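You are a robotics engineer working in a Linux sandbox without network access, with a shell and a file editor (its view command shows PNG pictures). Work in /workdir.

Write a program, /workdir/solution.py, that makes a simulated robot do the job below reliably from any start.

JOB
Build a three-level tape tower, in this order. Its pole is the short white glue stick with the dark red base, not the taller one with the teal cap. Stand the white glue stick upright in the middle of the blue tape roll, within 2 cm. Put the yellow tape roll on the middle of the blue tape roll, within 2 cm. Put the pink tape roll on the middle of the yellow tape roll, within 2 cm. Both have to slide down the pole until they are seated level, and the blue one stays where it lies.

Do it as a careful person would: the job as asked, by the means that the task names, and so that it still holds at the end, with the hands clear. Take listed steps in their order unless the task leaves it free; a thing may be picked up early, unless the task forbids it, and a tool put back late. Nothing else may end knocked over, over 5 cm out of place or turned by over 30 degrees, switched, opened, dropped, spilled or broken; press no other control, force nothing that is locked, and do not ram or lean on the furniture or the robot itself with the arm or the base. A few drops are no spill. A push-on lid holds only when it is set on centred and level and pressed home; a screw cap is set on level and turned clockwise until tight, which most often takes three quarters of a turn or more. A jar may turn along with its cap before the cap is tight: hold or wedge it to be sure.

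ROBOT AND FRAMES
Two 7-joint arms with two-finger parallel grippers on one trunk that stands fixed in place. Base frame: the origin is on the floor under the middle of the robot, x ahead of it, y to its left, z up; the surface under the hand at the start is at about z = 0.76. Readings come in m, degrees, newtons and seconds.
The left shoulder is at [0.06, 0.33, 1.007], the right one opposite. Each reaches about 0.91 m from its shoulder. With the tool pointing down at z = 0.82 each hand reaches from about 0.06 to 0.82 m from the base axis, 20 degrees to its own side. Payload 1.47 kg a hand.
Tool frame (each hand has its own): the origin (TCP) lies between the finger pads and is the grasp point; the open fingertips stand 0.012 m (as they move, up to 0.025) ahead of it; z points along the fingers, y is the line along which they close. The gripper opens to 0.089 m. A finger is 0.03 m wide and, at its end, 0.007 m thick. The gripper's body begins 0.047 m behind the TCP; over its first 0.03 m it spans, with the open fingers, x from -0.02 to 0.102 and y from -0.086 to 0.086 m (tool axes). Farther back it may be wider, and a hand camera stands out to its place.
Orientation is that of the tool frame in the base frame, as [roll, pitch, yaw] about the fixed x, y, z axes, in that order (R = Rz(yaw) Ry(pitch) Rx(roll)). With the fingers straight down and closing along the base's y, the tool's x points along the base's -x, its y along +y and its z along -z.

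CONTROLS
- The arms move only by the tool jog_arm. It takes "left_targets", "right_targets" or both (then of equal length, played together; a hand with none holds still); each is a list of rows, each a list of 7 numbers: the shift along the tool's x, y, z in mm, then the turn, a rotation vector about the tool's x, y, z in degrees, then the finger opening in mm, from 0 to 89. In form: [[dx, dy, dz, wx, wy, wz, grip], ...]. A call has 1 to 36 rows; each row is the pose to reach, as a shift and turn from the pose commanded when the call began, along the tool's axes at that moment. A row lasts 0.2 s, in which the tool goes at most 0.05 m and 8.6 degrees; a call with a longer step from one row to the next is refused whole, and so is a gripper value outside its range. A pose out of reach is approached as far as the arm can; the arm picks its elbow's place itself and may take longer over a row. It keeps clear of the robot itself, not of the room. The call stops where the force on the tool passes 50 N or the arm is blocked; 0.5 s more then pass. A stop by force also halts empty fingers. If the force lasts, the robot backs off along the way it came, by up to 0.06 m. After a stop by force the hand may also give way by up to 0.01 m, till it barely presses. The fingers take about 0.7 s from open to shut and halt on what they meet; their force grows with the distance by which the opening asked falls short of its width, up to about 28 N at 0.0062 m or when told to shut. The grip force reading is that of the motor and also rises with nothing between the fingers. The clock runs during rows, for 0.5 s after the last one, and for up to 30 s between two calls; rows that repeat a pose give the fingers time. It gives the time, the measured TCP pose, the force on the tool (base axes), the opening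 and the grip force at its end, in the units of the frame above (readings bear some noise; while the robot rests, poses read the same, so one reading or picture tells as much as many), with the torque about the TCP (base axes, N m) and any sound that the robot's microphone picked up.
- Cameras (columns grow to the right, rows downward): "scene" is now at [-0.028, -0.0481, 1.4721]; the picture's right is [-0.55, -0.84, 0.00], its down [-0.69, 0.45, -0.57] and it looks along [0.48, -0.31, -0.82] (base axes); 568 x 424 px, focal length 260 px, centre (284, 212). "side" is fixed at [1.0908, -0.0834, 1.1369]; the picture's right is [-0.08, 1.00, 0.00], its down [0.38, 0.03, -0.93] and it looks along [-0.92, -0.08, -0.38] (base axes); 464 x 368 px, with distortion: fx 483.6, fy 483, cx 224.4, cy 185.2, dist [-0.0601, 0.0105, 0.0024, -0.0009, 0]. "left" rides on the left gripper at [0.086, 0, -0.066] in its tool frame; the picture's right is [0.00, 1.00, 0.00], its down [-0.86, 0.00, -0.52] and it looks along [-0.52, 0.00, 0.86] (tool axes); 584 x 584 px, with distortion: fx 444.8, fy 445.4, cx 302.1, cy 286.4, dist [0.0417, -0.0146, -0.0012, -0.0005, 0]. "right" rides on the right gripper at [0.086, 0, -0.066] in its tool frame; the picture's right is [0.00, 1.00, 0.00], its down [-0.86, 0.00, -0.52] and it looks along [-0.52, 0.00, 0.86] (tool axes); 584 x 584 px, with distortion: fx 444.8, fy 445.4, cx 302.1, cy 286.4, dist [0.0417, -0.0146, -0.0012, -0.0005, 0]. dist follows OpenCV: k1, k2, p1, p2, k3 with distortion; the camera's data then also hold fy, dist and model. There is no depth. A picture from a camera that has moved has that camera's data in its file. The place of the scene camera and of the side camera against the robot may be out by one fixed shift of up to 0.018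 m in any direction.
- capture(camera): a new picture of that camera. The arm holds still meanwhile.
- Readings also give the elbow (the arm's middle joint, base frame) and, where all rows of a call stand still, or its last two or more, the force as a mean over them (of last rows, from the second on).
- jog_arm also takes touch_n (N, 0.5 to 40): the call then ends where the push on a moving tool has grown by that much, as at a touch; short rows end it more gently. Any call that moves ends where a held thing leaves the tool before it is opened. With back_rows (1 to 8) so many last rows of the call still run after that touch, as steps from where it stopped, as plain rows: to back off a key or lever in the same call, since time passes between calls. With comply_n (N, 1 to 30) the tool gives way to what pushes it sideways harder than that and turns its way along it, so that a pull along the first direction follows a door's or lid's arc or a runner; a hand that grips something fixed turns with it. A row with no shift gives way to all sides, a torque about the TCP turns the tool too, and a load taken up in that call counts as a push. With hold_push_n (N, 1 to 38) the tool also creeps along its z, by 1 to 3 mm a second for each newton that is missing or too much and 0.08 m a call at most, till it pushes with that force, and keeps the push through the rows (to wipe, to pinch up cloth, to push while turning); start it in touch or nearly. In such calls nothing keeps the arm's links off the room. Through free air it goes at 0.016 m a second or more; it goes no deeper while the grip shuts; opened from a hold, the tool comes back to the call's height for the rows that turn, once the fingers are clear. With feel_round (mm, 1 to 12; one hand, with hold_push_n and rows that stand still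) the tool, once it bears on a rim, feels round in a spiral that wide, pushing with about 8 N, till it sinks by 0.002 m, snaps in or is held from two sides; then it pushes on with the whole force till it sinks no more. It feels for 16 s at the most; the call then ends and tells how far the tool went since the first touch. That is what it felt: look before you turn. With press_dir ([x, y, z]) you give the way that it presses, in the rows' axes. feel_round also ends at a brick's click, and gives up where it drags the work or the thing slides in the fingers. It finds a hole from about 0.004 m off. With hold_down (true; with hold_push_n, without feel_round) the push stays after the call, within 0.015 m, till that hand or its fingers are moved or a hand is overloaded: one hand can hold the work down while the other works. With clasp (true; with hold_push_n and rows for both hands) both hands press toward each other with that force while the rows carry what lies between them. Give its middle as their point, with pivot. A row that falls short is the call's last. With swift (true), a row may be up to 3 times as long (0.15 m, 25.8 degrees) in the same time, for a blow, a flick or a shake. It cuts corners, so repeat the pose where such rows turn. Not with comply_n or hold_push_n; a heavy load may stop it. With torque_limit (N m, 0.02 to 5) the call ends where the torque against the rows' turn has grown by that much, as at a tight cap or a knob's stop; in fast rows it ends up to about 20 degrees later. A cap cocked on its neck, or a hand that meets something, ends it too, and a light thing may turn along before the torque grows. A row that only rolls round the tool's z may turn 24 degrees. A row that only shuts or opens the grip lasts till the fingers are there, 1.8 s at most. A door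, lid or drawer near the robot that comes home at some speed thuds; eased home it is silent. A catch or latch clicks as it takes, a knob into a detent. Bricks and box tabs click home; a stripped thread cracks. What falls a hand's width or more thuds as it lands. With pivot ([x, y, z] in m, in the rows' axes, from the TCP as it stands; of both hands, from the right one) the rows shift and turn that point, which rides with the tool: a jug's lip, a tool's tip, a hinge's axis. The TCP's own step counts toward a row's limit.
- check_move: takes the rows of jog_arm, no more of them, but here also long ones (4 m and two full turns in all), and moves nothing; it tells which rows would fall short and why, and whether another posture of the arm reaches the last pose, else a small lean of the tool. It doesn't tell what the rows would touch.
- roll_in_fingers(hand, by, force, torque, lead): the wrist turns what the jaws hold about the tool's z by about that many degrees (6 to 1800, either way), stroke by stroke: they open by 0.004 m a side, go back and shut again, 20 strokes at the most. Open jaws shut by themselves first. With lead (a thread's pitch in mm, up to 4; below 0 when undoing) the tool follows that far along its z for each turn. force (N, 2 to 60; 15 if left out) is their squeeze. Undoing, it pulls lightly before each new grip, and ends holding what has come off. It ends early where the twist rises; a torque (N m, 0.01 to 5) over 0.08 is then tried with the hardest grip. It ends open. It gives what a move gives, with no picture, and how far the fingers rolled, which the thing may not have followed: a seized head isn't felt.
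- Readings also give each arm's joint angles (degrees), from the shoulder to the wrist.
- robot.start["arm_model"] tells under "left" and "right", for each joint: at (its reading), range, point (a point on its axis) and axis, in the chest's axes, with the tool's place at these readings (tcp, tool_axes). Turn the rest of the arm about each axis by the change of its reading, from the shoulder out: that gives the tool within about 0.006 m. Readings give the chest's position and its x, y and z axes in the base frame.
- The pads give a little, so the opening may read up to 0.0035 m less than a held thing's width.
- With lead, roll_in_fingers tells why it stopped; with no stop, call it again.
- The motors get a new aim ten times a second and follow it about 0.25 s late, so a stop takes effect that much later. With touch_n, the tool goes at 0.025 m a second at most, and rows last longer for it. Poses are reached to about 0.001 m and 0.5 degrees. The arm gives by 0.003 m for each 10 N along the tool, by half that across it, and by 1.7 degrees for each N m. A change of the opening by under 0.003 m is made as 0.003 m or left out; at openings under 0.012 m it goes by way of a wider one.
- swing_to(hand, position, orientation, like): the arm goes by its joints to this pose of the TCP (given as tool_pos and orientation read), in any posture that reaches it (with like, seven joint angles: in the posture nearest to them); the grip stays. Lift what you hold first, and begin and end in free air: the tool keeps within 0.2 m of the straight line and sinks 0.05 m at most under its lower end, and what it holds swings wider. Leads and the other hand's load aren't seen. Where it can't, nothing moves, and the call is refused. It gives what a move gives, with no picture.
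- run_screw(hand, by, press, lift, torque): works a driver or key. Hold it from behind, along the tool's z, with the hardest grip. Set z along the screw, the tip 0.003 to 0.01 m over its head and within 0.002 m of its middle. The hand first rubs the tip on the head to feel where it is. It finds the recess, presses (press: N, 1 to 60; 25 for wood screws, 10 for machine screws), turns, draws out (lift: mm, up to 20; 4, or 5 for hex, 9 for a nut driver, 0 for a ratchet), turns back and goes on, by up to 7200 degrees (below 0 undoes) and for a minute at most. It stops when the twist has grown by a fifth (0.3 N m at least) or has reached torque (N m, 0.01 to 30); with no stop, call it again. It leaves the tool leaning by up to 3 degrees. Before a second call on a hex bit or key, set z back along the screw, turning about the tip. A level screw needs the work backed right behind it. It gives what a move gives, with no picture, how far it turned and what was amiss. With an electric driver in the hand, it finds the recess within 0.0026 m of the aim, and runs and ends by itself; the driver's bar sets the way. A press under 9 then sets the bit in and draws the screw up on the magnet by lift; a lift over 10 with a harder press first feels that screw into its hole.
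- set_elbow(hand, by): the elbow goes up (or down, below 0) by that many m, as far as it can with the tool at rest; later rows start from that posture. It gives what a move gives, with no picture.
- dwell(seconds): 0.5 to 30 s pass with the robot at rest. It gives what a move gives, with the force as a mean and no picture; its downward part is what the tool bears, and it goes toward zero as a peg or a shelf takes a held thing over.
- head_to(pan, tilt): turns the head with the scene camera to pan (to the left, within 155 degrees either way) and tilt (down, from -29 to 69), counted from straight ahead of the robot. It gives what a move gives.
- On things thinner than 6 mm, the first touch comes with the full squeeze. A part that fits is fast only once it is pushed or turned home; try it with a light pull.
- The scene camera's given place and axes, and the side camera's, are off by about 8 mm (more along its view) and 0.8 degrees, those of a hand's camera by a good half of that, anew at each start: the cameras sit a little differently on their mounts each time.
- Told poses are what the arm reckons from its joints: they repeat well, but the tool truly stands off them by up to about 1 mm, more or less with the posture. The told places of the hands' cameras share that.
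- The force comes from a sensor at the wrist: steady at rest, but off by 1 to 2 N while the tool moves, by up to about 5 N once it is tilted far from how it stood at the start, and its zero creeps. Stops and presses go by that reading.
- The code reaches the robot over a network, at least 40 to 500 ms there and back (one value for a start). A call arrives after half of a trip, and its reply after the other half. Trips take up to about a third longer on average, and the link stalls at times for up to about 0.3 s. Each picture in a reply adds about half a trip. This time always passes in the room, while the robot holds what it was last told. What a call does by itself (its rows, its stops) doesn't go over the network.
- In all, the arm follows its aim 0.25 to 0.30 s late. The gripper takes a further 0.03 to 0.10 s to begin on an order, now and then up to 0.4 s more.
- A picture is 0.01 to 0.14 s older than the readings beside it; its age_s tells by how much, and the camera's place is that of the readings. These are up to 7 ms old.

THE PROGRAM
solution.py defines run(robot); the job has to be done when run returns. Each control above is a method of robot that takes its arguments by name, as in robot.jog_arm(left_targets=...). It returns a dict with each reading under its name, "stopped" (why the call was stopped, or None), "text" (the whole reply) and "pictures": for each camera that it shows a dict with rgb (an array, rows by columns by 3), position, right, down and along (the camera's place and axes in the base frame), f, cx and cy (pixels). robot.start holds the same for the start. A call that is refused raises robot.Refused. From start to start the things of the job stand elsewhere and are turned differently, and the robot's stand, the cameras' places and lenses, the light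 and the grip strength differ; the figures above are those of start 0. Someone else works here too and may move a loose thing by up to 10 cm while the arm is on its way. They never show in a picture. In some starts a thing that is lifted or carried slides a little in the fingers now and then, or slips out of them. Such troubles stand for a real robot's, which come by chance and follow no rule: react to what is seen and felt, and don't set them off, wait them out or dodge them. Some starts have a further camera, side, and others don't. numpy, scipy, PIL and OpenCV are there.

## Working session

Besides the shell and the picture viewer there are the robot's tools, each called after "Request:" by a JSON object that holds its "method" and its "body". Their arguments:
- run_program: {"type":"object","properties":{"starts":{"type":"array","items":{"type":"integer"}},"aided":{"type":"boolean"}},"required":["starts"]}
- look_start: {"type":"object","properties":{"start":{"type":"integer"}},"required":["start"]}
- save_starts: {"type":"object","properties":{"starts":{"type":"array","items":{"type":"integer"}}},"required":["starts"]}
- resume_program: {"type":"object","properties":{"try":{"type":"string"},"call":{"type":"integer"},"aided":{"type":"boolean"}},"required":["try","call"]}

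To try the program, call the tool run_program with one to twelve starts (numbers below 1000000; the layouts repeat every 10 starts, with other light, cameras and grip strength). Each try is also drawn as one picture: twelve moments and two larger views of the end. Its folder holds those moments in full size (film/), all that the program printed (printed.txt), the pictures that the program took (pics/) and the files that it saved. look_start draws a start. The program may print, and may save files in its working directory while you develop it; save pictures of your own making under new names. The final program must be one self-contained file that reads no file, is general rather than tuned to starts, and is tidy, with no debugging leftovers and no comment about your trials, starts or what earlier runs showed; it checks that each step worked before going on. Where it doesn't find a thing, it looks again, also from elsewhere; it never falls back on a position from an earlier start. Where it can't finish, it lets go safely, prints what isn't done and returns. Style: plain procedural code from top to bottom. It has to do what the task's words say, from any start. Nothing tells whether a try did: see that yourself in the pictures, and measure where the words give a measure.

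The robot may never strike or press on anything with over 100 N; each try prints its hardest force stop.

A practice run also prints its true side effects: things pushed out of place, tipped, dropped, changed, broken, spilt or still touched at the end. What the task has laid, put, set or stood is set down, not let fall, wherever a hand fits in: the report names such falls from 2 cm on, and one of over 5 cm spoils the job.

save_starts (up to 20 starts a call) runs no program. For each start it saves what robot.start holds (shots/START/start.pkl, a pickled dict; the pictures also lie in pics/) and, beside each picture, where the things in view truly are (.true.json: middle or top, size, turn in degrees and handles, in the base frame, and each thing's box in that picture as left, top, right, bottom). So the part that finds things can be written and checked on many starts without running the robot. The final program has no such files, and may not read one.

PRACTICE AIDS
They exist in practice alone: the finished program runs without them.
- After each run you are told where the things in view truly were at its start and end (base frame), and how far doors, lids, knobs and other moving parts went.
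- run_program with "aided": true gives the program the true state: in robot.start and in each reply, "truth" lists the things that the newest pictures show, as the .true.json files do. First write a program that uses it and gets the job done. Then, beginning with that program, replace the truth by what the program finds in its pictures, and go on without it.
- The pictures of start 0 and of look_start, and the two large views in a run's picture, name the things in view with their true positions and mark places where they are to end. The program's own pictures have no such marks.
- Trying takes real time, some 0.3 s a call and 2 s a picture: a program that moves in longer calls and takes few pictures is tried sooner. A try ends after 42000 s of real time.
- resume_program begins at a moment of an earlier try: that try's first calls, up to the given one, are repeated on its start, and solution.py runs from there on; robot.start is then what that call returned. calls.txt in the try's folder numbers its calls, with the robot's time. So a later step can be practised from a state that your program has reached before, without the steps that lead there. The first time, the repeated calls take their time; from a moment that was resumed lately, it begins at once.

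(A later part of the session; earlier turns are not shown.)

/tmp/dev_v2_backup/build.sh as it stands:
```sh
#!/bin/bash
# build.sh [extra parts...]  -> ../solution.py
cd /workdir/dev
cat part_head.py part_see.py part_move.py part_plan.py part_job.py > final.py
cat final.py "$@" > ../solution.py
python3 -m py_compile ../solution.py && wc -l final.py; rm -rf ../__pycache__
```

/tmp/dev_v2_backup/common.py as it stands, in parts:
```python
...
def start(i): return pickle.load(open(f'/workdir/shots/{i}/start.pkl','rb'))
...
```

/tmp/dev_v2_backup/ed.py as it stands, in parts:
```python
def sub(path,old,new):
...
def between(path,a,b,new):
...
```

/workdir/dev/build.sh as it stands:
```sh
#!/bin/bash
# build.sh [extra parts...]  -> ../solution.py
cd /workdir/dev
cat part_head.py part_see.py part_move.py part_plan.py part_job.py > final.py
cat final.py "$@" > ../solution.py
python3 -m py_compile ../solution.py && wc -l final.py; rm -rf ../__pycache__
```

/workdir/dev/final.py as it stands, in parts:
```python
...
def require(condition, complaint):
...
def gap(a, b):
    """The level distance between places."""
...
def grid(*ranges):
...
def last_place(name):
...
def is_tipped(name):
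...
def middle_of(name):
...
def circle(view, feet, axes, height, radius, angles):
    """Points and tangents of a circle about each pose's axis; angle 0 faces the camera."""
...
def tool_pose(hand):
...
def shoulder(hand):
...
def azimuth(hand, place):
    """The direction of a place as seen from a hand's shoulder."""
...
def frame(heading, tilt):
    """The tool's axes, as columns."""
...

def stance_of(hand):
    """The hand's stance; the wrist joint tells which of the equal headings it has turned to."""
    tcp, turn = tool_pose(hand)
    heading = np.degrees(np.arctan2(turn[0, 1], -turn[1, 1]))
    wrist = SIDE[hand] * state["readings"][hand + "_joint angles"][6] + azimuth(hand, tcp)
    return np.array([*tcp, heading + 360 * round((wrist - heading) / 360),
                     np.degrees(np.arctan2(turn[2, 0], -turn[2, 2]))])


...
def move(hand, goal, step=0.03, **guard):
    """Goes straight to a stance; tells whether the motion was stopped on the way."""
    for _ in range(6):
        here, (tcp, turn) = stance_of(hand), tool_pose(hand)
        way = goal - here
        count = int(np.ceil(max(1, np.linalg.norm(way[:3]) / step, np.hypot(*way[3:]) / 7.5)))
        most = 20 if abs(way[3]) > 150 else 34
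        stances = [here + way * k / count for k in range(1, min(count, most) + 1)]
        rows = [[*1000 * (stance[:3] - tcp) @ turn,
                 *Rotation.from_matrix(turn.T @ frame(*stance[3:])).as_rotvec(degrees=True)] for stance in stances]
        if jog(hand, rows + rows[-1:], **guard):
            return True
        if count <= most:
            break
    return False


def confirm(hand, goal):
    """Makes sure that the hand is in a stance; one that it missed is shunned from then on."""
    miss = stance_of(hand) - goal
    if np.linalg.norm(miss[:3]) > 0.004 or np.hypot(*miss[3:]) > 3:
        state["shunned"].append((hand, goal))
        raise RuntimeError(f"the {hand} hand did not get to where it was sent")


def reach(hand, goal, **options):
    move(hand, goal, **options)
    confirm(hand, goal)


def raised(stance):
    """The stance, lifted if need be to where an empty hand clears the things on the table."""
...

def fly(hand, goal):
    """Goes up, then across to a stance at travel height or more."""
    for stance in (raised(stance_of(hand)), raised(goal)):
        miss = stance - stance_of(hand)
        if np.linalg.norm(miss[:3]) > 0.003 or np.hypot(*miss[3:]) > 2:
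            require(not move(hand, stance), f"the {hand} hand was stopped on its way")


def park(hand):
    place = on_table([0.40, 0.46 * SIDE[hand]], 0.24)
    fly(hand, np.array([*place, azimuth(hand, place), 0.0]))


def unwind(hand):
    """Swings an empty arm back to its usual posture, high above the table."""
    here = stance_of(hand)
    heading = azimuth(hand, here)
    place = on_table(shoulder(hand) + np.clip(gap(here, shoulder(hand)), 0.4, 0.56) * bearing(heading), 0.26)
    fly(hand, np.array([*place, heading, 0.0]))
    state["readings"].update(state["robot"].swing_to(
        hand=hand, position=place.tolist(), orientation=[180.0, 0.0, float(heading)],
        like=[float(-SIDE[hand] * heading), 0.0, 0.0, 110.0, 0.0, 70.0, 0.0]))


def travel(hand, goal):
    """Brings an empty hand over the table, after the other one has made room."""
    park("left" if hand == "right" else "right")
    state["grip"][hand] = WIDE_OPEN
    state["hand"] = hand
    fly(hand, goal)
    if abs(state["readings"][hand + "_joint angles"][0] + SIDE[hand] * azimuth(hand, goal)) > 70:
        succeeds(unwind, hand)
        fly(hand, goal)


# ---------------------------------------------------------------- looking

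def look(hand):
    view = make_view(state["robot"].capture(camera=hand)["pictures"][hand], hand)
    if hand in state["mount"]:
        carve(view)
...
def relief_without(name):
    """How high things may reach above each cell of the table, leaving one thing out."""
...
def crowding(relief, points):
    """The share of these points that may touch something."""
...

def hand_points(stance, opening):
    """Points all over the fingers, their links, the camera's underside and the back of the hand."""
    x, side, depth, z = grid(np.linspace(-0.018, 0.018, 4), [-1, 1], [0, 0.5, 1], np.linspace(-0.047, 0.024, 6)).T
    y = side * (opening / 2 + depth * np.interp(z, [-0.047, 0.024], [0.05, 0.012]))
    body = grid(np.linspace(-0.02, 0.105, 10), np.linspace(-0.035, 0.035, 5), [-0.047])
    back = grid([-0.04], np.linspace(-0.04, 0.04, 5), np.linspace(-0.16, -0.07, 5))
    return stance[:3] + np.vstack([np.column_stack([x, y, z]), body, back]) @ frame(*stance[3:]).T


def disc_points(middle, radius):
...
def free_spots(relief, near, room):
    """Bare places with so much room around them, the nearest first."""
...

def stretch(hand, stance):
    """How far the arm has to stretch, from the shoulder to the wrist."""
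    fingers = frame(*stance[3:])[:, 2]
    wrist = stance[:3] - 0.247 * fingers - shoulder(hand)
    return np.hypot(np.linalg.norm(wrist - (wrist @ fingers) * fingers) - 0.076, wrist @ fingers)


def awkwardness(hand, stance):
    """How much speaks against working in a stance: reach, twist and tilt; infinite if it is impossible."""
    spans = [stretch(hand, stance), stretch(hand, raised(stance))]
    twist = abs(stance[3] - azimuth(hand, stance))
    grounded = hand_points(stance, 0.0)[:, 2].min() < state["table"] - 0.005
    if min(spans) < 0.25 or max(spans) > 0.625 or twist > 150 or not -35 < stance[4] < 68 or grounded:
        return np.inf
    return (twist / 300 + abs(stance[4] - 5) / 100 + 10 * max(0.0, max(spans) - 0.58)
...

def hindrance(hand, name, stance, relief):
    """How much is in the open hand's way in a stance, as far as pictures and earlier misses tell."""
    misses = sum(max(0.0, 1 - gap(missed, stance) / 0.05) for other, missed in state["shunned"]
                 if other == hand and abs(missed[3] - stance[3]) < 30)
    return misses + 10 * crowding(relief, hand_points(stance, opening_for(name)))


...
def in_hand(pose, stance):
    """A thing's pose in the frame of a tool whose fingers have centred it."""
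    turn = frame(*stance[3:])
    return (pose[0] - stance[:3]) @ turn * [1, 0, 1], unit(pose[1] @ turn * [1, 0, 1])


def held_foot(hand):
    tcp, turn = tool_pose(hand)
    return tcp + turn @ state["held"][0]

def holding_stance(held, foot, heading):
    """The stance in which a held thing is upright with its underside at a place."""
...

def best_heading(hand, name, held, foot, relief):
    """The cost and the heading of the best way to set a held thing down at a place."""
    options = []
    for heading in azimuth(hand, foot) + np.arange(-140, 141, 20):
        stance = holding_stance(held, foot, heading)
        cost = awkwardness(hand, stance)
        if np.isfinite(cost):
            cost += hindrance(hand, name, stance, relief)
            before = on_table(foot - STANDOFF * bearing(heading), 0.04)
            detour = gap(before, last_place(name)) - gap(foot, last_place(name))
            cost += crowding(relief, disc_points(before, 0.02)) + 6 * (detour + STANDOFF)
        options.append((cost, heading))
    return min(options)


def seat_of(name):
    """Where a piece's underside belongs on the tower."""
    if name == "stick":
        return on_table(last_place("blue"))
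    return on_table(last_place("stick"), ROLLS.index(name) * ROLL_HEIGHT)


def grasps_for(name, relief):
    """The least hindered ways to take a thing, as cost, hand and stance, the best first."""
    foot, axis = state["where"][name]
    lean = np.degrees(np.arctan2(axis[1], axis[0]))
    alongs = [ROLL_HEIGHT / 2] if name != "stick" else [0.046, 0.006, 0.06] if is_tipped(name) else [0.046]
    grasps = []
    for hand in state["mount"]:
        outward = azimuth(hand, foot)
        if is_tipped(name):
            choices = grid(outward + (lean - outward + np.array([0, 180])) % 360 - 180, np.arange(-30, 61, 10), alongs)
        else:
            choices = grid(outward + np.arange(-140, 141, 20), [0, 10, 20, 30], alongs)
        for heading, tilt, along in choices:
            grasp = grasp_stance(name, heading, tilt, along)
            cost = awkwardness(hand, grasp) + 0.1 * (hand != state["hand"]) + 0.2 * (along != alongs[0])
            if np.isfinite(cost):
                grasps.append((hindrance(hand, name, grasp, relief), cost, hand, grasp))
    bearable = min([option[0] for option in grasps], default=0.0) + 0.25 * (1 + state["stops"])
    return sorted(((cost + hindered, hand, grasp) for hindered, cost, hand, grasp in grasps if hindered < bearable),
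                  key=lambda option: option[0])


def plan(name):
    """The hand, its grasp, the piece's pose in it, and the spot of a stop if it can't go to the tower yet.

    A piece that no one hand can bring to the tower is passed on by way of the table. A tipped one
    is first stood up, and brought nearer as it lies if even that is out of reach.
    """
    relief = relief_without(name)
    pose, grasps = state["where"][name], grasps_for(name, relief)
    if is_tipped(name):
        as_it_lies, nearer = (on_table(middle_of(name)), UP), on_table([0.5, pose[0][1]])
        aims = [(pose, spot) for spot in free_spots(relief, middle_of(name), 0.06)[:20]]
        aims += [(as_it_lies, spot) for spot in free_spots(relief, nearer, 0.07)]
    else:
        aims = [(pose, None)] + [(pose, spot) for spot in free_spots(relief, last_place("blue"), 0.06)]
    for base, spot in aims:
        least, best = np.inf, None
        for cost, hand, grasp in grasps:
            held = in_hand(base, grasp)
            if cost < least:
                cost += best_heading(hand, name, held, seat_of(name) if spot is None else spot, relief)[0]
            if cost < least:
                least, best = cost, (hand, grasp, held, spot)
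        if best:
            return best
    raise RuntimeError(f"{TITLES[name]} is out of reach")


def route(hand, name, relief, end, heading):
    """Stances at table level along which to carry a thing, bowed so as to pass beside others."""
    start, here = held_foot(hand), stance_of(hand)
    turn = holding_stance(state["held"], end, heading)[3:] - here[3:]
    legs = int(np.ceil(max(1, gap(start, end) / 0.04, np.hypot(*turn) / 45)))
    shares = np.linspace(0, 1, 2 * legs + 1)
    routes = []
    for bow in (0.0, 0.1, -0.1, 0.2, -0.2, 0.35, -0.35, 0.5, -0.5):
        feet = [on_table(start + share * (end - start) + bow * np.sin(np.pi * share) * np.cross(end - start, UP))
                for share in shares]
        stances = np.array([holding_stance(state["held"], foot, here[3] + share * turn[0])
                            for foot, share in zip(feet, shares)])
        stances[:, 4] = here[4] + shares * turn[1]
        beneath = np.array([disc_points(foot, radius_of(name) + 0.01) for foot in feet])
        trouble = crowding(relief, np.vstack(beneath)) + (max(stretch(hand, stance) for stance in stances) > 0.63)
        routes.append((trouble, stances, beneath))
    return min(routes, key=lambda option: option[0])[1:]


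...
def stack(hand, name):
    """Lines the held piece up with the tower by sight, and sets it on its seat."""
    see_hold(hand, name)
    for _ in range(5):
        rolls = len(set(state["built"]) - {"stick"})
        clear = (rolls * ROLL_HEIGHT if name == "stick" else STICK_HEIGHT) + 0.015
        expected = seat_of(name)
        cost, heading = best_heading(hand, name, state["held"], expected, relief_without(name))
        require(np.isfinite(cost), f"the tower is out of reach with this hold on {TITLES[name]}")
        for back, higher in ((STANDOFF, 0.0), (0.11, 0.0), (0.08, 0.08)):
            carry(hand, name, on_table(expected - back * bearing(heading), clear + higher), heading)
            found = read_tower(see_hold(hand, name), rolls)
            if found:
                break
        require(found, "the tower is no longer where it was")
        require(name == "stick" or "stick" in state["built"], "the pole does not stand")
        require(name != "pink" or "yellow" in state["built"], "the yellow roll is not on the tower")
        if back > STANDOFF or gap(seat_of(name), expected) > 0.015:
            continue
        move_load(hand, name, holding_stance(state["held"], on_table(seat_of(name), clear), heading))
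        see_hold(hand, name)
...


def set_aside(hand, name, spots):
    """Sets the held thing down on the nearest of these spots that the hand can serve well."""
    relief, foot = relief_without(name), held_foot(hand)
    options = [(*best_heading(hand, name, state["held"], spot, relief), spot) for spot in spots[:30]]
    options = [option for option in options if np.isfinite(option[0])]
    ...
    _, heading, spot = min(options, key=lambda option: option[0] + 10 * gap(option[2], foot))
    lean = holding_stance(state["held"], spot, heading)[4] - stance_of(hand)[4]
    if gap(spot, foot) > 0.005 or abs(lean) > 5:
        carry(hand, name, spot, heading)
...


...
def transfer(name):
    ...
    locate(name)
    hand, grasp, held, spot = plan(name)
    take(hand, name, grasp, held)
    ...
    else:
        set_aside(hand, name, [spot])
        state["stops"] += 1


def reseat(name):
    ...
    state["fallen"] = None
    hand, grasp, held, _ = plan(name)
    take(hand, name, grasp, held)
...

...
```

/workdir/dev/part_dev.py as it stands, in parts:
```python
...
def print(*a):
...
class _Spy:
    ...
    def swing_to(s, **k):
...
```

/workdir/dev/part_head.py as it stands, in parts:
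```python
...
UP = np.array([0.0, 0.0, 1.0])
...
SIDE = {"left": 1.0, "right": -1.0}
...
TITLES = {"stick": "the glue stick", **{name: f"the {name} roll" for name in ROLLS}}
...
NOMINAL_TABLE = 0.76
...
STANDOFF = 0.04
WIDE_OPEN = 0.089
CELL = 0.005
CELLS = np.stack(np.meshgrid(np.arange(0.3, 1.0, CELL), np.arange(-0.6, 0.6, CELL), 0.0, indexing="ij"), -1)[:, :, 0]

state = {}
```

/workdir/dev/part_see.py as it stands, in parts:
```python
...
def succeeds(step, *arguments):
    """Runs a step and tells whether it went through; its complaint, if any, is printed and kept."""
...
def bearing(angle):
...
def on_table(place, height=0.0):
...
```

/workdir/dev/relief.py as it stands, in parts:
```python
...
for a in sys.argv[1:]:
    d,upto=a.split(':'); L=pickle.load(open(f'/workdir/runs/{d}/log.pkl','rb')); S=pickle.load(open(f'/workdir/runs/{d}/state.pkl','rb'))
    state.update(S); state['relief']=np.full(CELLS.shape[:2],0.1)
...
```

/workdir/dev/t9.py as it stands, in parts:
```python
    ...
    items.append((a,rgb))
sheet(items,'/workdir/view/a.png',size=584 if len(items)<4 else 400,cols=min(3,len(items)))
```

```bash
cd /workdir/runs; grep -E "plan|PRINT|SWING|lower" 015_start63/detail.txt | cut -c1-220; cd ..; python3 -c "
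import pickle
s=pickle.load(open('shots/0/start.pkl','rb')) if __import__('os').path.exists('shots/0/start.pkl') else None
import glob;print(glob.glob('shots/*')[:3])
for h in ('left','right'):
  m=s['arm_model'][h]; print(h, m)
"; cat dev/fk.py
```

```text
* plan ['stick'] -> ['left', [0.7181, 0.0152, 0.8192, -25.561, 20.0], [[-0.0157, -0.0, 0.0566], [0.342, 0.0, -0.9397]], None] 0.1s
PRINT Setback: made-up drop
* plan ['stick'] -> ['left', [0.7006, 0.0348, 0.7916, 49.6768, 20.0], [[-0.0148, 0.0, 0.0276], [0.342, 0.0, -0.9397]], [0.5, 0.0032, 0.7606]] 1.3s
PRINT Setback: the glue stick is not to be seen under the hand
* plan ['stick'] -> ['left', [0.6379, -0.0047, 0.7902, 44.048, 10.0], [[-0.0117, -0.0, 0.028], [0.1736, 0.0, -0.9848]], [0.51, 0.0, 0.7606]] 2.1s
* lower ['left', 'stick'] -> -0.0004 4.6s
  SWING #149 275.5 right [-60  21  70  96 -20  77  14] -> [-1  9  0 97  0 74  0] [0.5843, -0.3401, 1.0207] [179.9, 0.0, -1.1] None 'time_s: 275.5\nleft_tool_pos: [0.4003, 0.4595, 1.0009]\nleft_orientation: [-180.0, 0.3, 
* plan ['stick'] -> ['left', [0.4959, -0.0063, 0.7921, -155.7921, -30.0], [[-0.0346, -0.0, 0.0454], [0.866, 0.0, -0.5]], [0.5103, 0.0002, 0.7606]] 0.2s
* lower ['left', 'stick'] -> 0.0009 3.8s
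  SWING #211 392.0 left [-106  -37  104   85   36   85  -22] -> [20 16  1 87  0 76  0] [0.5851, 0.1334, 1.0206] [179.9, 0.1, -20.5] None 'time_s: 392.0\nleft_tool_pos: [0.5851, 0.1334, 1.0206]\nleft_orientation: [179.9, 
* plan ['stick'] -> ['left', [0.5055, -0.0007, 0.8198, -36.59, 10.0], [[-0.008, -0.0, 0.0587], [0.1736, 0.0, -0.9848]], None] 0.1s
* lower ['left', 'stick'] -> 0.0013 4.4s
* plan ['yellow'] -> ['left', [0.6568, 0.1995, 0.7886, -12.3384, 10.0], [[-0.0029, -0.0, 0.028], [0.1736, 0.0, -0.9848]], None] 0.1s
* lower ['left', 'yellow'] -> -0.0024 6.6s
* plan ['pink'] -> ['left', [0.4707, -0.0853, 0.7886, -45.316, 10.0], [[-0.0029, -0.0, 0.028], [0.1736, 0.0, -0.9848]], None] 0.1s
* lower ['left', 'pink'] -> -0.0014 7.0s
PRINT The tower stands.
['shots/3', 'shots/8', 'shots/5']
left {'at': [40.7, -6.1, 1.68, 107.85, 0.18, 78.25, -137.67], 'range': [[-175.0, 175.0], [-116.0, 118.0], [-175.0, 175.0], [-3.0, 181.0], [-175.0, 175.0], [-95.0, 178.0], [-175.0, 175.0]], 'point': [[0.06, 0.33, 0.0], [0.06, 0.33, 0.0], [0.0364, 0.3503, 0.2913], [0.0749, 0.3151, 0.2969], [0.3343, 0.0785, 0.303], [0.3343, 0.0785, 0.303], [0.3905, 0.0273, 0.206]], 'axis': [[0.0, 0.0, -1.0], [0.6521, 0.7581, 0.0], [0.0806, -0.0693, -0.9943], [0.6739, 0.7388, 0.0031], [-0.7238, 0.6593, 0.2036], [0.6734, 0.7392, 0.0], [0.0, -0.0001, 1.0]], 'slides': [False, False, False, False, False, False, False], 'tcp': [0.3905, 0.0273, 0.0562], 'tool_axes': [[-1.0, 0.0, 0.0], [0.0, 1.0, 0.0001], [0.0, 0.0001, -1.0]]}
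right {'at': [73.59, -49.78, -44.74, 125.98, -32.45, 93.3, -141.06], 'range': [[-175.0, 175.0], [-116.0, 118.0], [-175.0, 175.0], [-3.0, 181.0], [-175.0, 175.0], [-95.0, 178.0], [-175.0, 175.0]], 'point': [[0.06, -0.33, 0.0], [0.06, -0.33, 0.0], [-0.0032, -0.5446, 0.1892], [0.0391, -0.5319, 0.2177], [0.3286, -0.3527, 0.3032], [0.3286, -0.3527, 0.3032], [0.3879, -0.3048, 0.2064]], 'axis': [[0.0, 0.0, 1.0], [-0.9593, 0.2824, 0.0], [-0.2157, -0.7325, 0.6458], [-0.553, 0.6367, 0.5375], [0.778, 0.6255, 0.0594], [-0.6267, 0.7792, 0.0022], [0.0001, 0.0029, -1.0]], 'slides': [False, False, False, False, False, False, False], 'tcp': [0.3879, -0.3043, 0.0566], 'tool_axes': [[-1.0, 0.0023, -0.0001], [0.0023, 1.0, 0.0029], [0.0001, 0.0029, -1.0]]}
import pickle,glob,re,numpy as np
from scipy.spatial.transform import Rotation as R
S=pickle.load(open(sorted(glob.glob('/workdir/shots/*/start.pkl'))[0],'rb'))
M=S['arm_model']; CH=np.array(S['chest position'])
def fk(h,q):
    m=M[h]; Rm=np.eye(3); t=np.zeros(3); pts=[]
    for P,A,at,a in zip(m['point'],m['axis'],m['at'],q):
        p=Rm@np.array(P)+t; ax=Rm@np.array(A); pts.append(p+CH)
        r=R.from_rotvec(np.radians(a-at)*ax/np.linalg.norm(ax)).as_matrix(); Rm=r@Rm; t=r@(t-p)+p
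    return np.array(pts), Rm@np.array(m['tcp'])+t+CH
def trace(d):
    for l in open(d+'/detail.txt'):
        m=re.match(r'  #(\d+) \S+ ([lr]) .* j \[([^]]*)\]',l)
        if m: yield int(m[1]),{'l':'left','r':'right'}[m[2]],np.array(m[3].split(),float)
if __name__=='__main__':
    for h,q in (('left',[40.7,-6.1,1.7,107.8,.2,78.3,-137.7]),('left',[126,-65,-103,118,-5,28,-81]),('left',[175,-30,-143,112,-47,25,40]),('left',[175,-77,-90,71,-81,87,30]),('left',[105,-75,-77,131,-86,77,51]),('right',[104,-55,-93,149,23,-21,-83]),('right',[175,-79,-95,48,102,-95,-152]),('right',[144,-62,-88,106,99,-72,-123]),('right',[39,19,-34,108,13,58,-9]),('right',[-30,54,59,109,31,31,-110]),('right',[-151,30,138,132,-21,73,18]),('left',[108,23,-106,114,40,59,-50])):
        p,t=fk(h,q); print(h,q,'elbow',p[3].round(3),'wrist',p[5].round(3),'tcp',t.round(3))
    for d in sorted(glob.glob('/workdir/runs/00[78]*')+glob.glob('/workdir/runs/01[0-3]*')):
        T=list(trace(d)); Q=np.array([q for _,_,q in T]); z=[fk(h,q)[0][3][2] for _,h,q in T]
        print(d[-11:],'min',Q.min(0).astype(int),'max',Q.max(0).astype(int),'elbow z',np.round(np.percentile(z,[0,10,50]),2))
```

```bash
cd /workdir/dev; mkdir -p v3; cp part_*.py v3/; cat > exp_tilt.py <<'EOF'


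def run(robot):
    state.update(robot=robot, readings=dict(robot.start), table=NOMINAL_TABLE, mount={}, where={}, built=[],
                 relief=np.full(CELLS.shape[:2], 0.1), shunned=[], complaints=[], stops=0, done=False,
                 hand="left", load=None, fallen=None, grip={hand: WIDE_OPEN for hand in SIDE})
    hand = "left"
    J = lambda: np.round(state["readings"][hand + "_joint angles"]).astype(int).tolist()
    park("right")
    r = robot.check_move(left_targets=[[0, 0, 20, 0, 0, 0, 89], [-600, 0, 20, 0, 0, 0, 89]])
    print({k: v for k, v in r.items()})
    for dist in (0.46, 0.58):
        for t0, t1 in ((50, -40), (-30, 60)):
            for twist in (-120, -90, -60, 60, 90, 120):
                succeeds(unwind, hand)
                place = on_table(shoulder(hand) + dist * bearing(-20), 0.16)
                move(hand, np.array([*place, -20, 20]))
                out = []
                for goal in ([*place, -20 + twist, t0], [*place, -20 + twist, t1], [*place, -20, 20]):
                    succeeds(move, hand, np.array(goal))
                    miss = stance_of(hand) - goal
                    out.append(str(J()) + ("" if np.linalg.norm(miss[:3]) < 0.004 and np.hypot(*miss[3:]) < 3 else " MISS"))
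                print(dist, twist, t0, t1, *out)
EOF
./build.sh exp_tilt.py
```

```text
1034 final.py
```

Request:
{"method": "run_program", "body": {"starts": [0]}}

```text
start 0: the program ran to its end; ended at 385 s after 147 calls; force stops 0; side effects: none; picture: runs/016_start0/film.png
truly, at the start (base frame, m): empty glue stick middle [0.588, -0.257, 0.797], turned 156.0 degrees; yellow washi tape middle [0.519, -0.156, 0.767], turned -119.0 degrees; blue washi tape middle [0.628, -0.16, 0.767], turned -90.0 degrees; pink washi tape middle [0.436, -0.076, 0.767], turned 11.0 degrees; green washi tape middle [0.57, 0.075, 0.767], turned -90.0 degrees; teal ink pad lid middle [0.707, -0.331, 0.773], turned -85.0 degrees; teal ink pad middle [0.707, -0.331, 0.767], turned -85.0 degrees; coral ink pad lid middle [0.712, -0.232, 0.773], turned -97.0 degrees; coral ink pad middle [0.712, -0.232, 0.767], turned -97.0 degrees
truly, at the end (base frame, m): empty glue stick middle [0.588, -0.257, 0.797], turned 156.0 degrees; yellow washi tape middle [0.519, -0.156, 0.767], turned -119.0 degrees; blue washi tape middle [0.628, -0.16, 0.767], turned -90.0 degrees; pink washi tape middle [0.436, -0.076, 0.767], turned 11.0 degrees; green washi tape middle [0.57, 0.075, 0.767], turned -90.0 degrees; rainbow binder page middle [0.855, 0.121, 0.761], its own corners [[0.75, 0.194, 0.761], [0.75, 0.048, 0.761], [0.96, 0.048, 0.761], [0.96, 0.193, 0.761]], 100% lying open; paste spatula middle [0.791, -0.072, 0.769], turned 6.0 degrees; leaf stencil middle [0.84, 0.271, 0.761], its own corners [[0.76, 0.344, 0.761], [0.767, 0.191, 0.762], [0.919, 0.198, 0.762], [0.912, 0.351, 0.762]], 100% lying open; tall verse card middle [0.848, 0.267, 0.761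], its own corners [[0.801, 0.303, 0.761], [0.801, 0.23, 0.761], [0.895, 0.23, 0.761], [0.895, 0.303, 0.761]], 100% lying open; striped binder page middle [0.852, 0.266, 0.761], its own corners [[0.745, 0.336, 0.761], [0.75, 0.189, 0.762], [0.959, 0.196, 0.761], [0.954, 0.344, 0.761]], 100% lying open; ink blending tool middle [0.72, -0.15, 0.797], turned -90.0 degrees; jar lid middle [0.785, 0.423, 0.809], turned -78.0 degrees; texture paste jar middle [0.785, 0.423, 0.786], turned -78.0 degrees; black ink pad lid middle [0.716, -0.435, 0.773], turned -74.0 degrees; black ink pad middle [0.716, -0.435, 0.767], turned -74.0 degrees; teal ink pad lid middle [0.707, -0.331, 0.773], turned -85.0 degrees
11]
0.46 -90 50 -40 [30, 16, -34, 116, 53, 84, -138] [63, 11, -27, 118, -36, 69, -56] [45, -11, -26, 143, -9, 27, 6]
0.46 -60 50 -40 [47, -2, -45, 137, 65, 54, -123] [59, 24, -29, 101, -18, 85, -45] [48, -11, -29, 143, -11, 27, 8]
0.46 60 50 -40 [-8, -2, 46, 137, -65, 54, 123] [-21, 25, 32, 100, 17, 85, 46] [-11, -12, 32, 143, 12, 27, -9]
0.46 90 50 -40 [6, 18, 38, 115, -54, 86, 138] [-24, 11, 28, 119, 36, 69, 55] [-8, -11, 28, 143, 10, 28, -7]
0.46 120 50 -40 [6, 35, 41, 91, -47, 109, 155] [-36, -4, 41, 136, 57, 52, 67] [-19, -12, 40, 143, 17, 28, -12]
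0.46 -120 -30 60 [16, -4, 14, 135, -39, 45, -83] [-4, 36, 6, 87, 34, 105, -143] [-12, -11, 32, 143, 12, 28, -9]
0.46 -90 -30 60 [26, 6, 7, 120, -33, 65, -60] [3, 19, -8, 114, 54, 87, -139] [-5, -11, 25, 143, 9, 27, -6]
0.46 -60 -30 60 [20, 16, 12, 105, -25, 81, -39] [1, 2, -4, 137, 74, 63, -134] [-13, -12, 34, 143, 14, 27, -10]
0.46 60 -30 60 [7, 16, 2, 106, 22, 80, 41] [24, 2, 19, 137, -75, 64, 134] [41, -10, -21, 143, -8, 27, 6]
0.46 90 -30 60 [12, 6, -5, 120, 33, 65, 60] [36, 19, 9, 114, -54, 88, 139] [43, -10, -23, 143, -9, 27, 6]
0.46 120 -30 60 [19, -4, -9, 135, 40, 45, 82] [40, 36, -1, 86, -36, 107, 145] [45, -11, -25, 143, -8, 27, 6]
0.58 -120 50 -40 [-1, 59, 14, 44, 26, 110, -128] [38, 17, -8, 111, -50, 49, -76] [32, 12, -12, 118, 5, 30, -3]
0.58 -90 50 -40 [-13, 36, 21, 88, 37, 77, -119] [33, 30, 2, 89, -41, 77, -60] [22, 12, -2, 118, 1, 31, -1]
0.58 -60 50 -40 [-12, 19, 20, 113, 59, 50, -114] [33, 49, -1, 57, -28, 102, -47] [21, 12, -1, 118, 0, 31, 0]
0.58 60 50 -40 [52, 19, -20, 113, -59, 50, 114] [7, 49, 2, 57, 28, 102, 48] [18, 11, 2, 118, -1, 30, 1]
0.58 90 50 -40 [52, 36, -19, 87, -38, 77, 120] [5, 30, 0, 89, 40, 76, 60] [15, 12, 5, 118, -2, 31, 1]
0.58 120 50 -40 [43, 60, -21, 44, -21, 110, 125] [11, 17, -2, 111, 53, 50, 74] [16, 12, 4, 118, -2, 31, 1]
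0.58 -120 -30 60 [18, 17, 11, 108, -42, 50, -85] [-2, 75, 30, 21, 19, 121, -119] MISS [16, 12, 4, 118, -2, 31, 1]
0.58 -90 -30 60 [25, 28, 7, 91, -35, 72, -64] [-20, 42, 28, 85, 40, 80, -121] [15, 12, 5, 117, -2, 31, 2]
0.58 -60 -30 60 [27, 40, 4, 68, -25, 92, -46] [-21, 22, 27, 114, 67, 53, -124] [16, 12, 4, 118, -1, 30, 1]
0.58 60 -30 60 [12, 40, -3, 68, 24, 92, 46] [59, 22, -25, 114, -68, 54, 124] [22, 12, -2, 118, 0, 30, 0]
0.58 90 -30 60 [14, 27, -6, 91, 34, 72, 65] [58, 41, -26, 86, -41, 80, 122] [23, 12, -3, 118, 2, 30, -2]
0.58 120 -30 60 [21, 17, -10, 108, 41, 50, 86] [42, 73, -27, 24, -20, 120, 120] MISS [21, 12, -1, 118, 0, 30, 0]
```

```bash
cd /workdir; head -c 1500 runs/016_start0/printed.txt; echo; cat dev/ed.py; ls -la solution.py dev/v3
```

```text
{'stopped': None, 'text': 'left hand would fall short: row 2 (row 2: the arm is stretched; short by 0.344 m and 0.0 degrees; no clear posture reaches the last pose from here)', 'left hand would fall short': 'row 2 (row 2: the arm is stretched; short by 0.344 m and 0.0 degrees; no clear posture reaches the last pose from here)', 'pictures': {}}
0.46 -120 50 -40 [32, 34, -38, 91, 45, 107, -154] [70, -4, -36, 136, -56, 51, -67] [56, -12, -37, 143, -15, 28, 11]
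0.46 -90 50 -40 [30, 16, -34, 116, 53, 84, -138] [63, 11, -27, 118, -36, 69, -56] [45, -11, -26, 143, -9, 27, 6]
0.46 -60 50 -40 [47, -2, -45, 137, 65, 54, -123] [59, 24, -29, 101, -18, 85, -45] [48, -11, -29, 143, -11, 27, 8]
0.46 60 50 -40 [-8, -2, 46, 137, -65, 54, 123] [-21, 25, 32, 100, 17, 85, 46] [-11, -12, 32, 143, 12, 27, -9]
0.46 90 50 -40 [6, 18, 38, 115, -54, 86, 138] [-24, 11, 28, 119, 36, 69, 55] [-8, -11, 28, 143, 10, 28, -7]
0.46 120 50 -40 [6, 35, 41, 91, -47, 109, 155] [-36, -4, 41, 136, 57, 52, 67] [-19, -12, 40, 143, 17, 28, -12]
0.46 -120 -30 60 [16, -4, 14, 135, -39, 45, -83] [-4, 36, 6, 87, 34, 105, -143] [-12, -11, 32, 143, 12, 28, -9]
0.46 -90 -30 60 [26, 6, 7, 120, -33, 65, -60] [3, 19, -8, 114, 54, 87, -139] [-5, -11, 25, 143, 9, 27, -6]
0.46 -60 -30 60 [20, 16, 12, 105, -25, 81, -39] [1, 2, -4, 137, 74, 63, -134] [-13, -12, 34, 143, 14, 27, -10]
0.46 60 -30 60 [7, 16, 2, 106, 22, 80, 41] [24, 2, 19, 137, -75, 64, 134] [41, -10, -21, 143, -8, 27, 6]
0.46 90 -30 60 [12, 6, -5, 120, 33, 65, 60] [36
def sub(path,old,new):
    s=open(path).read(); assert old in s,(path,old[:60]); open(path,'w').write(s.replace(old,new,1))
def between(path,a,b,new):
    s=open(path).read(); i=s.index(a); j=s.index(b,i) if b else len(s); open(path,'w').write(s[:i]+new+s[j:])
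-rw-r--r-- 1 agent agent 48603 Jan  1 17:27 solution.py

dev/v3:
total 76
drwxr-xr-x 2 agent agent  4096 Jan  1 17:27 .
drwxr-xr-x 5 agent agent  4096 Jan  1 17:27 ..
-rw-r--r-- 1 agent agent  3531 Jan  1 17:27 part_dev.py
-rw-r--r-- 1 agent agent  1504 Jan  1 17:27 part_fault.py
-rw-r--r-- 1 agent agent  1722 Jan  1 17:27 part_head.py
-rw-r--r-- 1 agent agent  8682 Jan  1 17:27 part_job.py
-rw-r--r-- 1 agent agent 10685 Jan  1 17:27 part_move.py
-rw-r--r-- 1 agent agent  9831 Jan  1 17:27 part_plan.py
-rw-r--r-- 1 agent agent 16387 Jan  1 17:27 part_see.py
```

```bash
cd /workdir/dev; cat > t11.py <<'EOF'
import sys,pickle,glob,cv2,numpy as np
import final as F
tiles=[]
for d in sys.argv[1:]:
    s=pickle.load(open(f'/workdir/runs/{d}/state.pkl','rb')); F.state.update(s, shunned=[], stops=0, hand='left')
    rel=F.relief_without('stick')
    im=cv2.applyColorMap((np.clip(rel/0.1,0,1)*255).astype(np.uint8),cv2.COLORMAP_VIRIDIS)[::-1,::-1]
    im=cv2.resize(im,None,fx=2,fy=2,interpolation=cv2.INTER_NEAREST)
    n=[]
    for room,col in ((0.06,(255,255,255)),(0.10,(0,0,255))):
        sp=F.free_spots(rel,F.on_table([.5,0]),room); n.append(len(sp))
        for p in sp:
            i,j=(p[:2]-F.CELLS[0,0,:2])/F.CELL; cv2.circle(im,(int((rel.shape[1]-j)*2),int((rel.shape[0]-i)*2)),2,col,-1)
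    cv2.putText(im,f'{d} {n}',(4,14),0,0.45,(0,0,0),1); tiles.append(im)
while len(tiles)%3: tiles.append(tiles[0]*0)
cv2.imwrite('/workdir/view/a.png',np.vstack([np.hstack(tiles[i:i+3]) for i in range(0,len(tiles),3)]))
EOF
python3 t11.py 008_start10 008_start11 008_start12 007_start3 008_start14 008_start15 008_start16 008_start17 008_start18 008_start19
```

```text
(no output)
```

View /workdir/view/a.png

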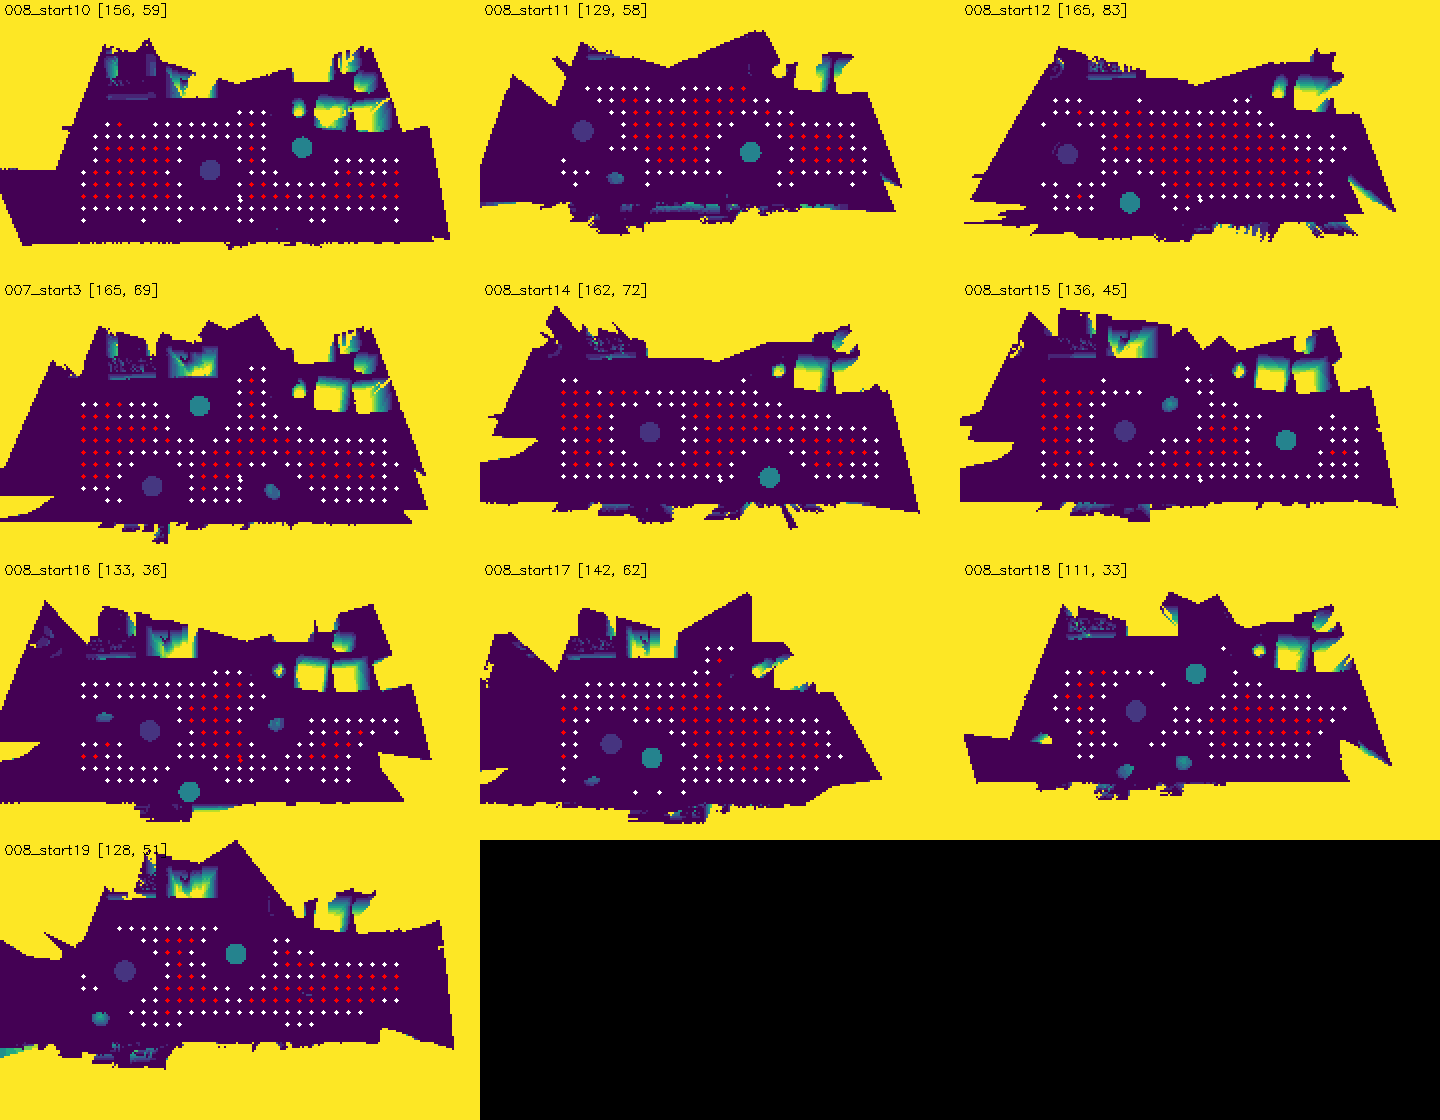

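```bash
cd /workdir/dev; cat > e1.py <<'EOF'
from ed import *
H,M,P,J='part_head.py','part_move.py','part_plan.py','part_job.py'
sub(H,"WIDE_OPEN = 0.089\n","WIDE_OPEN = 0.089\nLONGEST_STRETCH = 0.638\nANY_TWIST, SIDEWAYS = np.arange(-140, 141, 20), np.array([-90, 90])\nBAD_WAY = 100.0\n")

# --- moving
sub(M,'''def stance_of(hand):''','''def stretch(hand, stance):
    """How far the arm has to stretch, from the shoulder to the wrist."""
    fingers = frame(*stance[3:])[:, 2]
    wrist = stance[:3] - 0.247 * fingers - shoulder(hand)
    return np.hypot(np.linalg.norm(wrist - (wrist @ fingers) * fingers) - 0.076, wrist @ fingers)


def within_reach(hand, stance):
    """The stance, drawn toward the shoulder if the elbow would have to straighten."""
    excess = max(0.0, stretch(hand, stance) - LONGEST_STRETCH)
    return stance - [*excess * bearing(azimuth(hand, stance)), 0.0, 0.0]


def stance_of(hand):''')
sub(M,"stances = [here + way * k / count for k in range(1, min(count, most) + 1)]",
      "stances = [within_reach(hand, here + way * k / count) for k in range(1, min(count, most) + 1)]")
between(M,"def confirm(hand, goal):","def reach(",'''def is_at(hand, stance, slack=1.0):
    miss = stance_of(hand) - stance
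    return np.linalg.norm(miss[:3]) < 0.003 * slack and np.hypot(*miss[3:]) < 2 * slack


def confirm(hand, goal):
    """Makes sure that the hand is in a stance; one that it missed is shunned from then on."""
    if not is_at(hand, goal, 1.5):
        state["shunned"].append((hand, goal))
        raise RuntimeError(f"the {hand} hand did not get to where it was sent")


''')
between(M,"def fly(hand, goal):","# ---------------------------------------------------------------- looking",'''def fly(hand, goal):
    """Goes up, then across to a stance at travel height or more."""
    for stance in (raised(stance_of(hand)), raised(goal)):
        if not is_at(hand, stance):
            require(not move(hand, stance), f"the {hand} hand was stopped on its way")
    require(is_at(hand, raised(goal), 10), f"the {hand} arm got stuck on its way")


def is_wound_up(hand):
    """Whether the elbow has swung round, or the wrist has flipped over."""
    joints = state["readings"][hand + "_joint angles"]
    swung = joints[0] + SIDE[hand] * azimuth(hand, tool_pose(hand)[0])
    return abs(swung) > 70 or abs(joints[4]) > 90 or joints[5] < 0


def unwind(hand):
    """Swings an empty arm back to its usual posture, high above the table."""
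    here = stance_of(hand)
    heading = azimuth(hand, here)
    place = on_table(shoulder(hand) + np.clip(gap(here, shoulder(hand)), 0.4, 0.52) * bearing(heading), 0.26)
    succeeds(fly, hand, np.array([*place, heading, 0.0]))
    require(stance_of(hand)[2] > state["table"] + 0.1, f"the {hand} hand is too low to swing")
    state["readings"].update(state["robot"].swing_to(
        hand=hand, position=place.tolist(), orientation=[180.0, 0.0, float(heading)],
        like=[float(-SIDE[hand] * heading), 0.0, 0.0, 110.0, 0.0, 70.0, 0.0]))


def cruise(hand, goal):
    """Flies an empty hand; an arm that gets stuck or wound up gets a second try from its usual posture."""
    if not succeeds(fly, hand, goal) or is_wound_up(hand):
        succeeds(unwind, hand)
        fly(hand, goal)


def park(hand):
    place = on_table([0.40, 0.46 * SIDE[hand]], 0.24)
    cruise(hand, np.array([*place, azimuth(hand, place), 0.0]))


def travel(hand, goal):
    """Brings an empty hand over the table, after the other one has made room."""
    park("left" if hand == "right" else "right")
    state["grip"][hand] = WIDE_OPEN
    state["hand"] = hand
    cruise(hand, goal)


''')

# --- planning
between(P,"def stretch(hand, stance):","def hindrance(",'''def suits_arm(hand, stance):
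    """Whether the arm gets there without straightening its elbow or wrist, or running out of twist."""
    outward = azimuth(hand, stance)
    return (0.25 < stretch(hand, stance) < LONGEST_STRETCH - 0.013 and abs(stance[3] - outward) < 150
            and frame(*stance[3:])[:, 2] @ bearing(outward) < 0.55)


def awkwardness(hand, stance):
    """How much speaks against working in a stance: reach, twist and tilt; infinite if it is impossible."""
    fingers, body = (points[:, 2].min() - state["table"] for points in hand_parts(stance, 0.0))
    if not (suits_arm(hand, stance) and suits_arm(hand, raised(stance)) and fingers > -0.005 and body > 0.012):
        return np.inf
    return (abs(stance[3] - azimuth(hand, stance)) / 300 + abs(stance[4] - 5) / 100
            + 10 * max(0.0, stretch(hand, raised(stance)) - 0.58) + 2 * max(0.0, -SIDE[hand] * stance[1]))


''')
sub(P,'''def hand_points(stance, opening):
    """Points all over the fingers, their links, the camera's underside and the back of the hand."""''',
'''def hand_parts(stance, opening):
    """Points all over the fingers with their links, and over the camera's underside and the back of the hand."""''')
sub(P,'''    return stance[:3] + np.vstack([np.column_stack([x, y, z]), body, back]) @ frame(*stance[3:]).T
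''','''    turn = frame(*stance[3:])
    return [stance[:3] + part @ turn.T for part in (np.column_stack([x, y, z]), np.vstack([body, back]))]


def hand_points(stance, opening):
    return np.vstack(hand_parts(stance, opening))
''')
between(P,"def best_heading(","def seat_of(",'''def best_heading(hand, name, held, origin, foot, relief, twists=ANY_TWIST):
    """The cost and the heading of the best way to set a held thing down at a place, coming from a stance."""
    options = []
    for heading in azimuth(hand, foot) + twists:
        stance = holding_stance(held, foot, heading)
        cost = awkwardness(hand, stance)
        if np.isfinite(cost):
            cost += hindrance(hand, name, stance, relief)
            before = on_table(foot - STANDOFF * bearing(heading), 0.04)
            detour = gap(before, origin) - gap(foot, origin)
            cost += crowding(relief, disc_points(before, 0.02)) + 6 * (detour + STANDOFF)
            cost += BAD_WAY * (not all(suits_arm(hand, on_way) for on_way in np.linspace(origin, stance, 6)[1:-1]))
        options.append((cost, heading))
    return min(options)


''')
sub(P,"choices = grid(outward + np.arange(-140, 141, 20), [0, 10, 20, 30], alongs)","choices = grid(outward + ANY_TWIST, [0, 10, 20, 30], alongs)")
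between(P,"def plan(name):","def route(",'''def plan(name):
    """The hand, its grasp, the piece's pose in it, and the spot and twists of a stop, if it needs one.

    A piece that no one hand can bring to the tower is passed on by way of the table. A tipped one
    is first stood up; where the arm can't do that, it is laid down in the open, across the arm.
    """
    relief = relief_without(name)
    pose, grasps = state["where"][name], grasps_for(name, relief)
    if is_tipped(name):
        as_it_lies, nearer = (on_table(middle_of(name)), UP), on_table([0.52, pose[0][1]])
        aims = [(pose, spot, ANY_TWIST) for spot in free_spots(relief, middle_of(name), 0.06)[:12]]
        aims += [(as_it_lies, spot, SIDEWAYS) for room in (0.1, 0.06) for spot in free_spots(relief, nearer, room)]
    else:
        aims = [(pose, spot, ANY_TWIST) for spot in [None, *free_spots(relief, last_place("blue"), 0.06)]]
    for base, spot, twists in aims:
        least, best, foot = BAD_WAY, None, seat_of(name) if spot is None else spot
        for cost, hand, grasp in grasps:
            held = in_hand(base, grasp)
            if cost < least:
                cost += best_heading(hand, name, held, grasp, foot, relief, twists)[0]
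            if cost < least:
                least, best = cost, (hand, grasp, held, spot, twists)
        if best:
            return best
    raise RuntimeError(f"{TITLES[name]} is out of reach")


''')
sub(P,"        trouble = crowding(relief, np.vstack(beneath)) + (max(stretch(hand, stance) for stance in stances) > 0.63)\n",
      "        trouble = crowding(relief, np.vstack(beneath)) + (not all(suits_arm(hand, stance) for stance in stances))\n")

# --- job
sub(J,'''best_heading(hand, name, state["held"], expected, relief_without(name))''','''best_heading(hand, name, state["held"], stance_of(hand), expected, relief_without(name))''')
sub(J,'''def set_aside(hand, name, spots):''','''def set_aside(hand, name, spots, twists=ANY_TWIST):''')
sub(J,'''    relief, foot = relief_without(name), held_foot(hand)
    options = [(*best_heading(hand, name, state["held"], spot, relief), spot) for spot in spots[:30]]''',
'''    relief, foot, here = relief_without(name), held_foot(hand), stance_of(hand)
    options = [(*best_heading(hand, name, state["held"], here, spot, relief, twists), spot) for spot in spots[:30]]''')
sub(J,'''    lean = holding_stance(state["held"], spot, heading)[4] - stance_of(hand)[4]
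    if gap(spot, foot) > 0.005 or abs(lean) > 5:''','''    lean = holding_stance(state["held"], spot, heading)[4] - here[4]
    if gap(spot, foot) > 0.005 or abs(lean) > 5 or twists is SIDEWAYS:''')
sub(J,"hand, grasp, held, spot = plan(name)","hand, grasp, held, spot, twists = plan(name)")
sub(J,"set_aside(hand, name, [spot])","set_aside(hand, name, [spot], twists)")
sub(J,"hand, grasp, held, _ = plan(name)","hand, grasp, held, _, _ = plan(name)")
EOF
python3 e1.py && ./build.sh part_dev.py
cat > t12.py <<'EOF'
# offline: how many steps does the planner need for a stick lying anywhere?
import sys,pickle,time,numpy as np,collections
import final as F
rng=np.random.default_rng(int(sys.argv[1])); C=collections.Counter(); T=[]
for d in sys.argv[2:]:
    for k in range(8):
        s=pickle.load(open(f'/workdir/runs/{d}/state.pkl','rb')); F.state.update(s, shunned=[], stops=0, hand=['left','right'][k%2], built=['blue'])
        for n in ('yellow','pink','stick'): F.state['where'].pop(n)
        rel=F.relief_without('stick'); sp=F.free_spots(rel,F.on_table([.5,0]),0.045); sp=[p for p in sp if abs(p[1])<0.33]
        p=sp[rng.integers(len(sp))]; a=F.bearing(rng.uniform(0,360))
        F.state['where']['stick']=(p-0.037*a+0.0095*F.UP,a); out=[]
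        for step in range(6):
            t=time.time()
            try: hand,g,held,spot,tw=F.plan('stick')
            except RuntimeError as e: out.append('NOPLAN'); break
            T.append(time.time()-t); F.state['hand']=hand
            if spot is None: out.append('tower'); break
            c,h=F.best_heading(hand,'stick',held,g,spot,F.relief_without('stick'),tw); e=F.holding_stance(held,spot,h)
            pose=F.in_hand(F.state['where']['stick'],g); R=F.frame(*e[3:])
            ax=R@pose[1]; F.state['where']['stick']=(e[:3]+R@pose[0],F.UP if ax[2]>.99 else ax); F.state['stops']+=1
            out.append(f"{hand[0]}:{'lay' if tw is F.SIDEWAYS else 'up'}({g[3]-F.azimuth(hand,g):.0f},{g[4]:.0f})>({e[3]-F.azimuth(hand,e):.0f},{e[4]:.0f}) c{c:.1f}")
        C[len(out) if out[-1]=='tower' else 'bad']+=1
        if len(out)>3 or out[-1]!='tower' or k==0: print(d,p[:2].round(2),out)
print(C,'plan time max',round(max(T),1),'mean',round(np.mean(T),1))
EOF
(python3 t12.py 0 008_start10 008_start11 008_start12 007_start3 008_start14 > /tmp/a.txt & python3 t12.py 1 008_start15 008_start16 008_start17 008_start18 008_start19 > /tmp/b.txt; wait); cat /tmp/a.txt /tmp/b.txt
```

```text
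1070 final.py
008_start10 [ 0.51 -0.3 ] ['r:up(-89,60)>(0,-30) c0.7', 'tower']
008_start11 [0.69 0.12] ['l:up(30,0)>(61,90) c1.5', 'tower']
008_start11 [0.75 0.21] ['NOPLAN']
008_start12 [ 0.63 -0.06] ['r:up(-69,60)>(-98,-30) c0.9', 'tower']
007_start3 [ 0.51 -0.18] ['r:up(-57,-30)>(62,60) c1.1', 'tower']
008_start14 [0.54 0.03] ['l:up(-28,-10)>(-62,80) c1.4', 'tower']
Counter({2: 30, 3: 9, 'bad': 1}) plan time max 2.4 mean 0.6
008_start15 [ 0.69 -0.06] ['r:lay(-41,20)>(90,20) c0.6', 'r:up(-92,60)>(-78,-30) c0.8', 'tower']
008_start16 [ 0.63 -0.24] ['r:lay(-89,30)>(95,30) c0.8', 'r:up(-92,60)>(0,-30) c0.7', 'tower']
008_start17 [ 0.48 -0.24] ['r:lay(70,0)>(91,0) c0.5', 'r:up(94,40)>(58,-50) c0.9', 'tower']
008_start18 [0.54 0.21] ['r:up(-40,40)>(-98,-50) c1.1', 'tower']
008_start19 [ 0.57 -0.06] ['r:up(89,60)>(78,-30) c0.8', 'tower']
Counter({2: 27, 3: 13}) plan time max 3.0 mean 0.6
```

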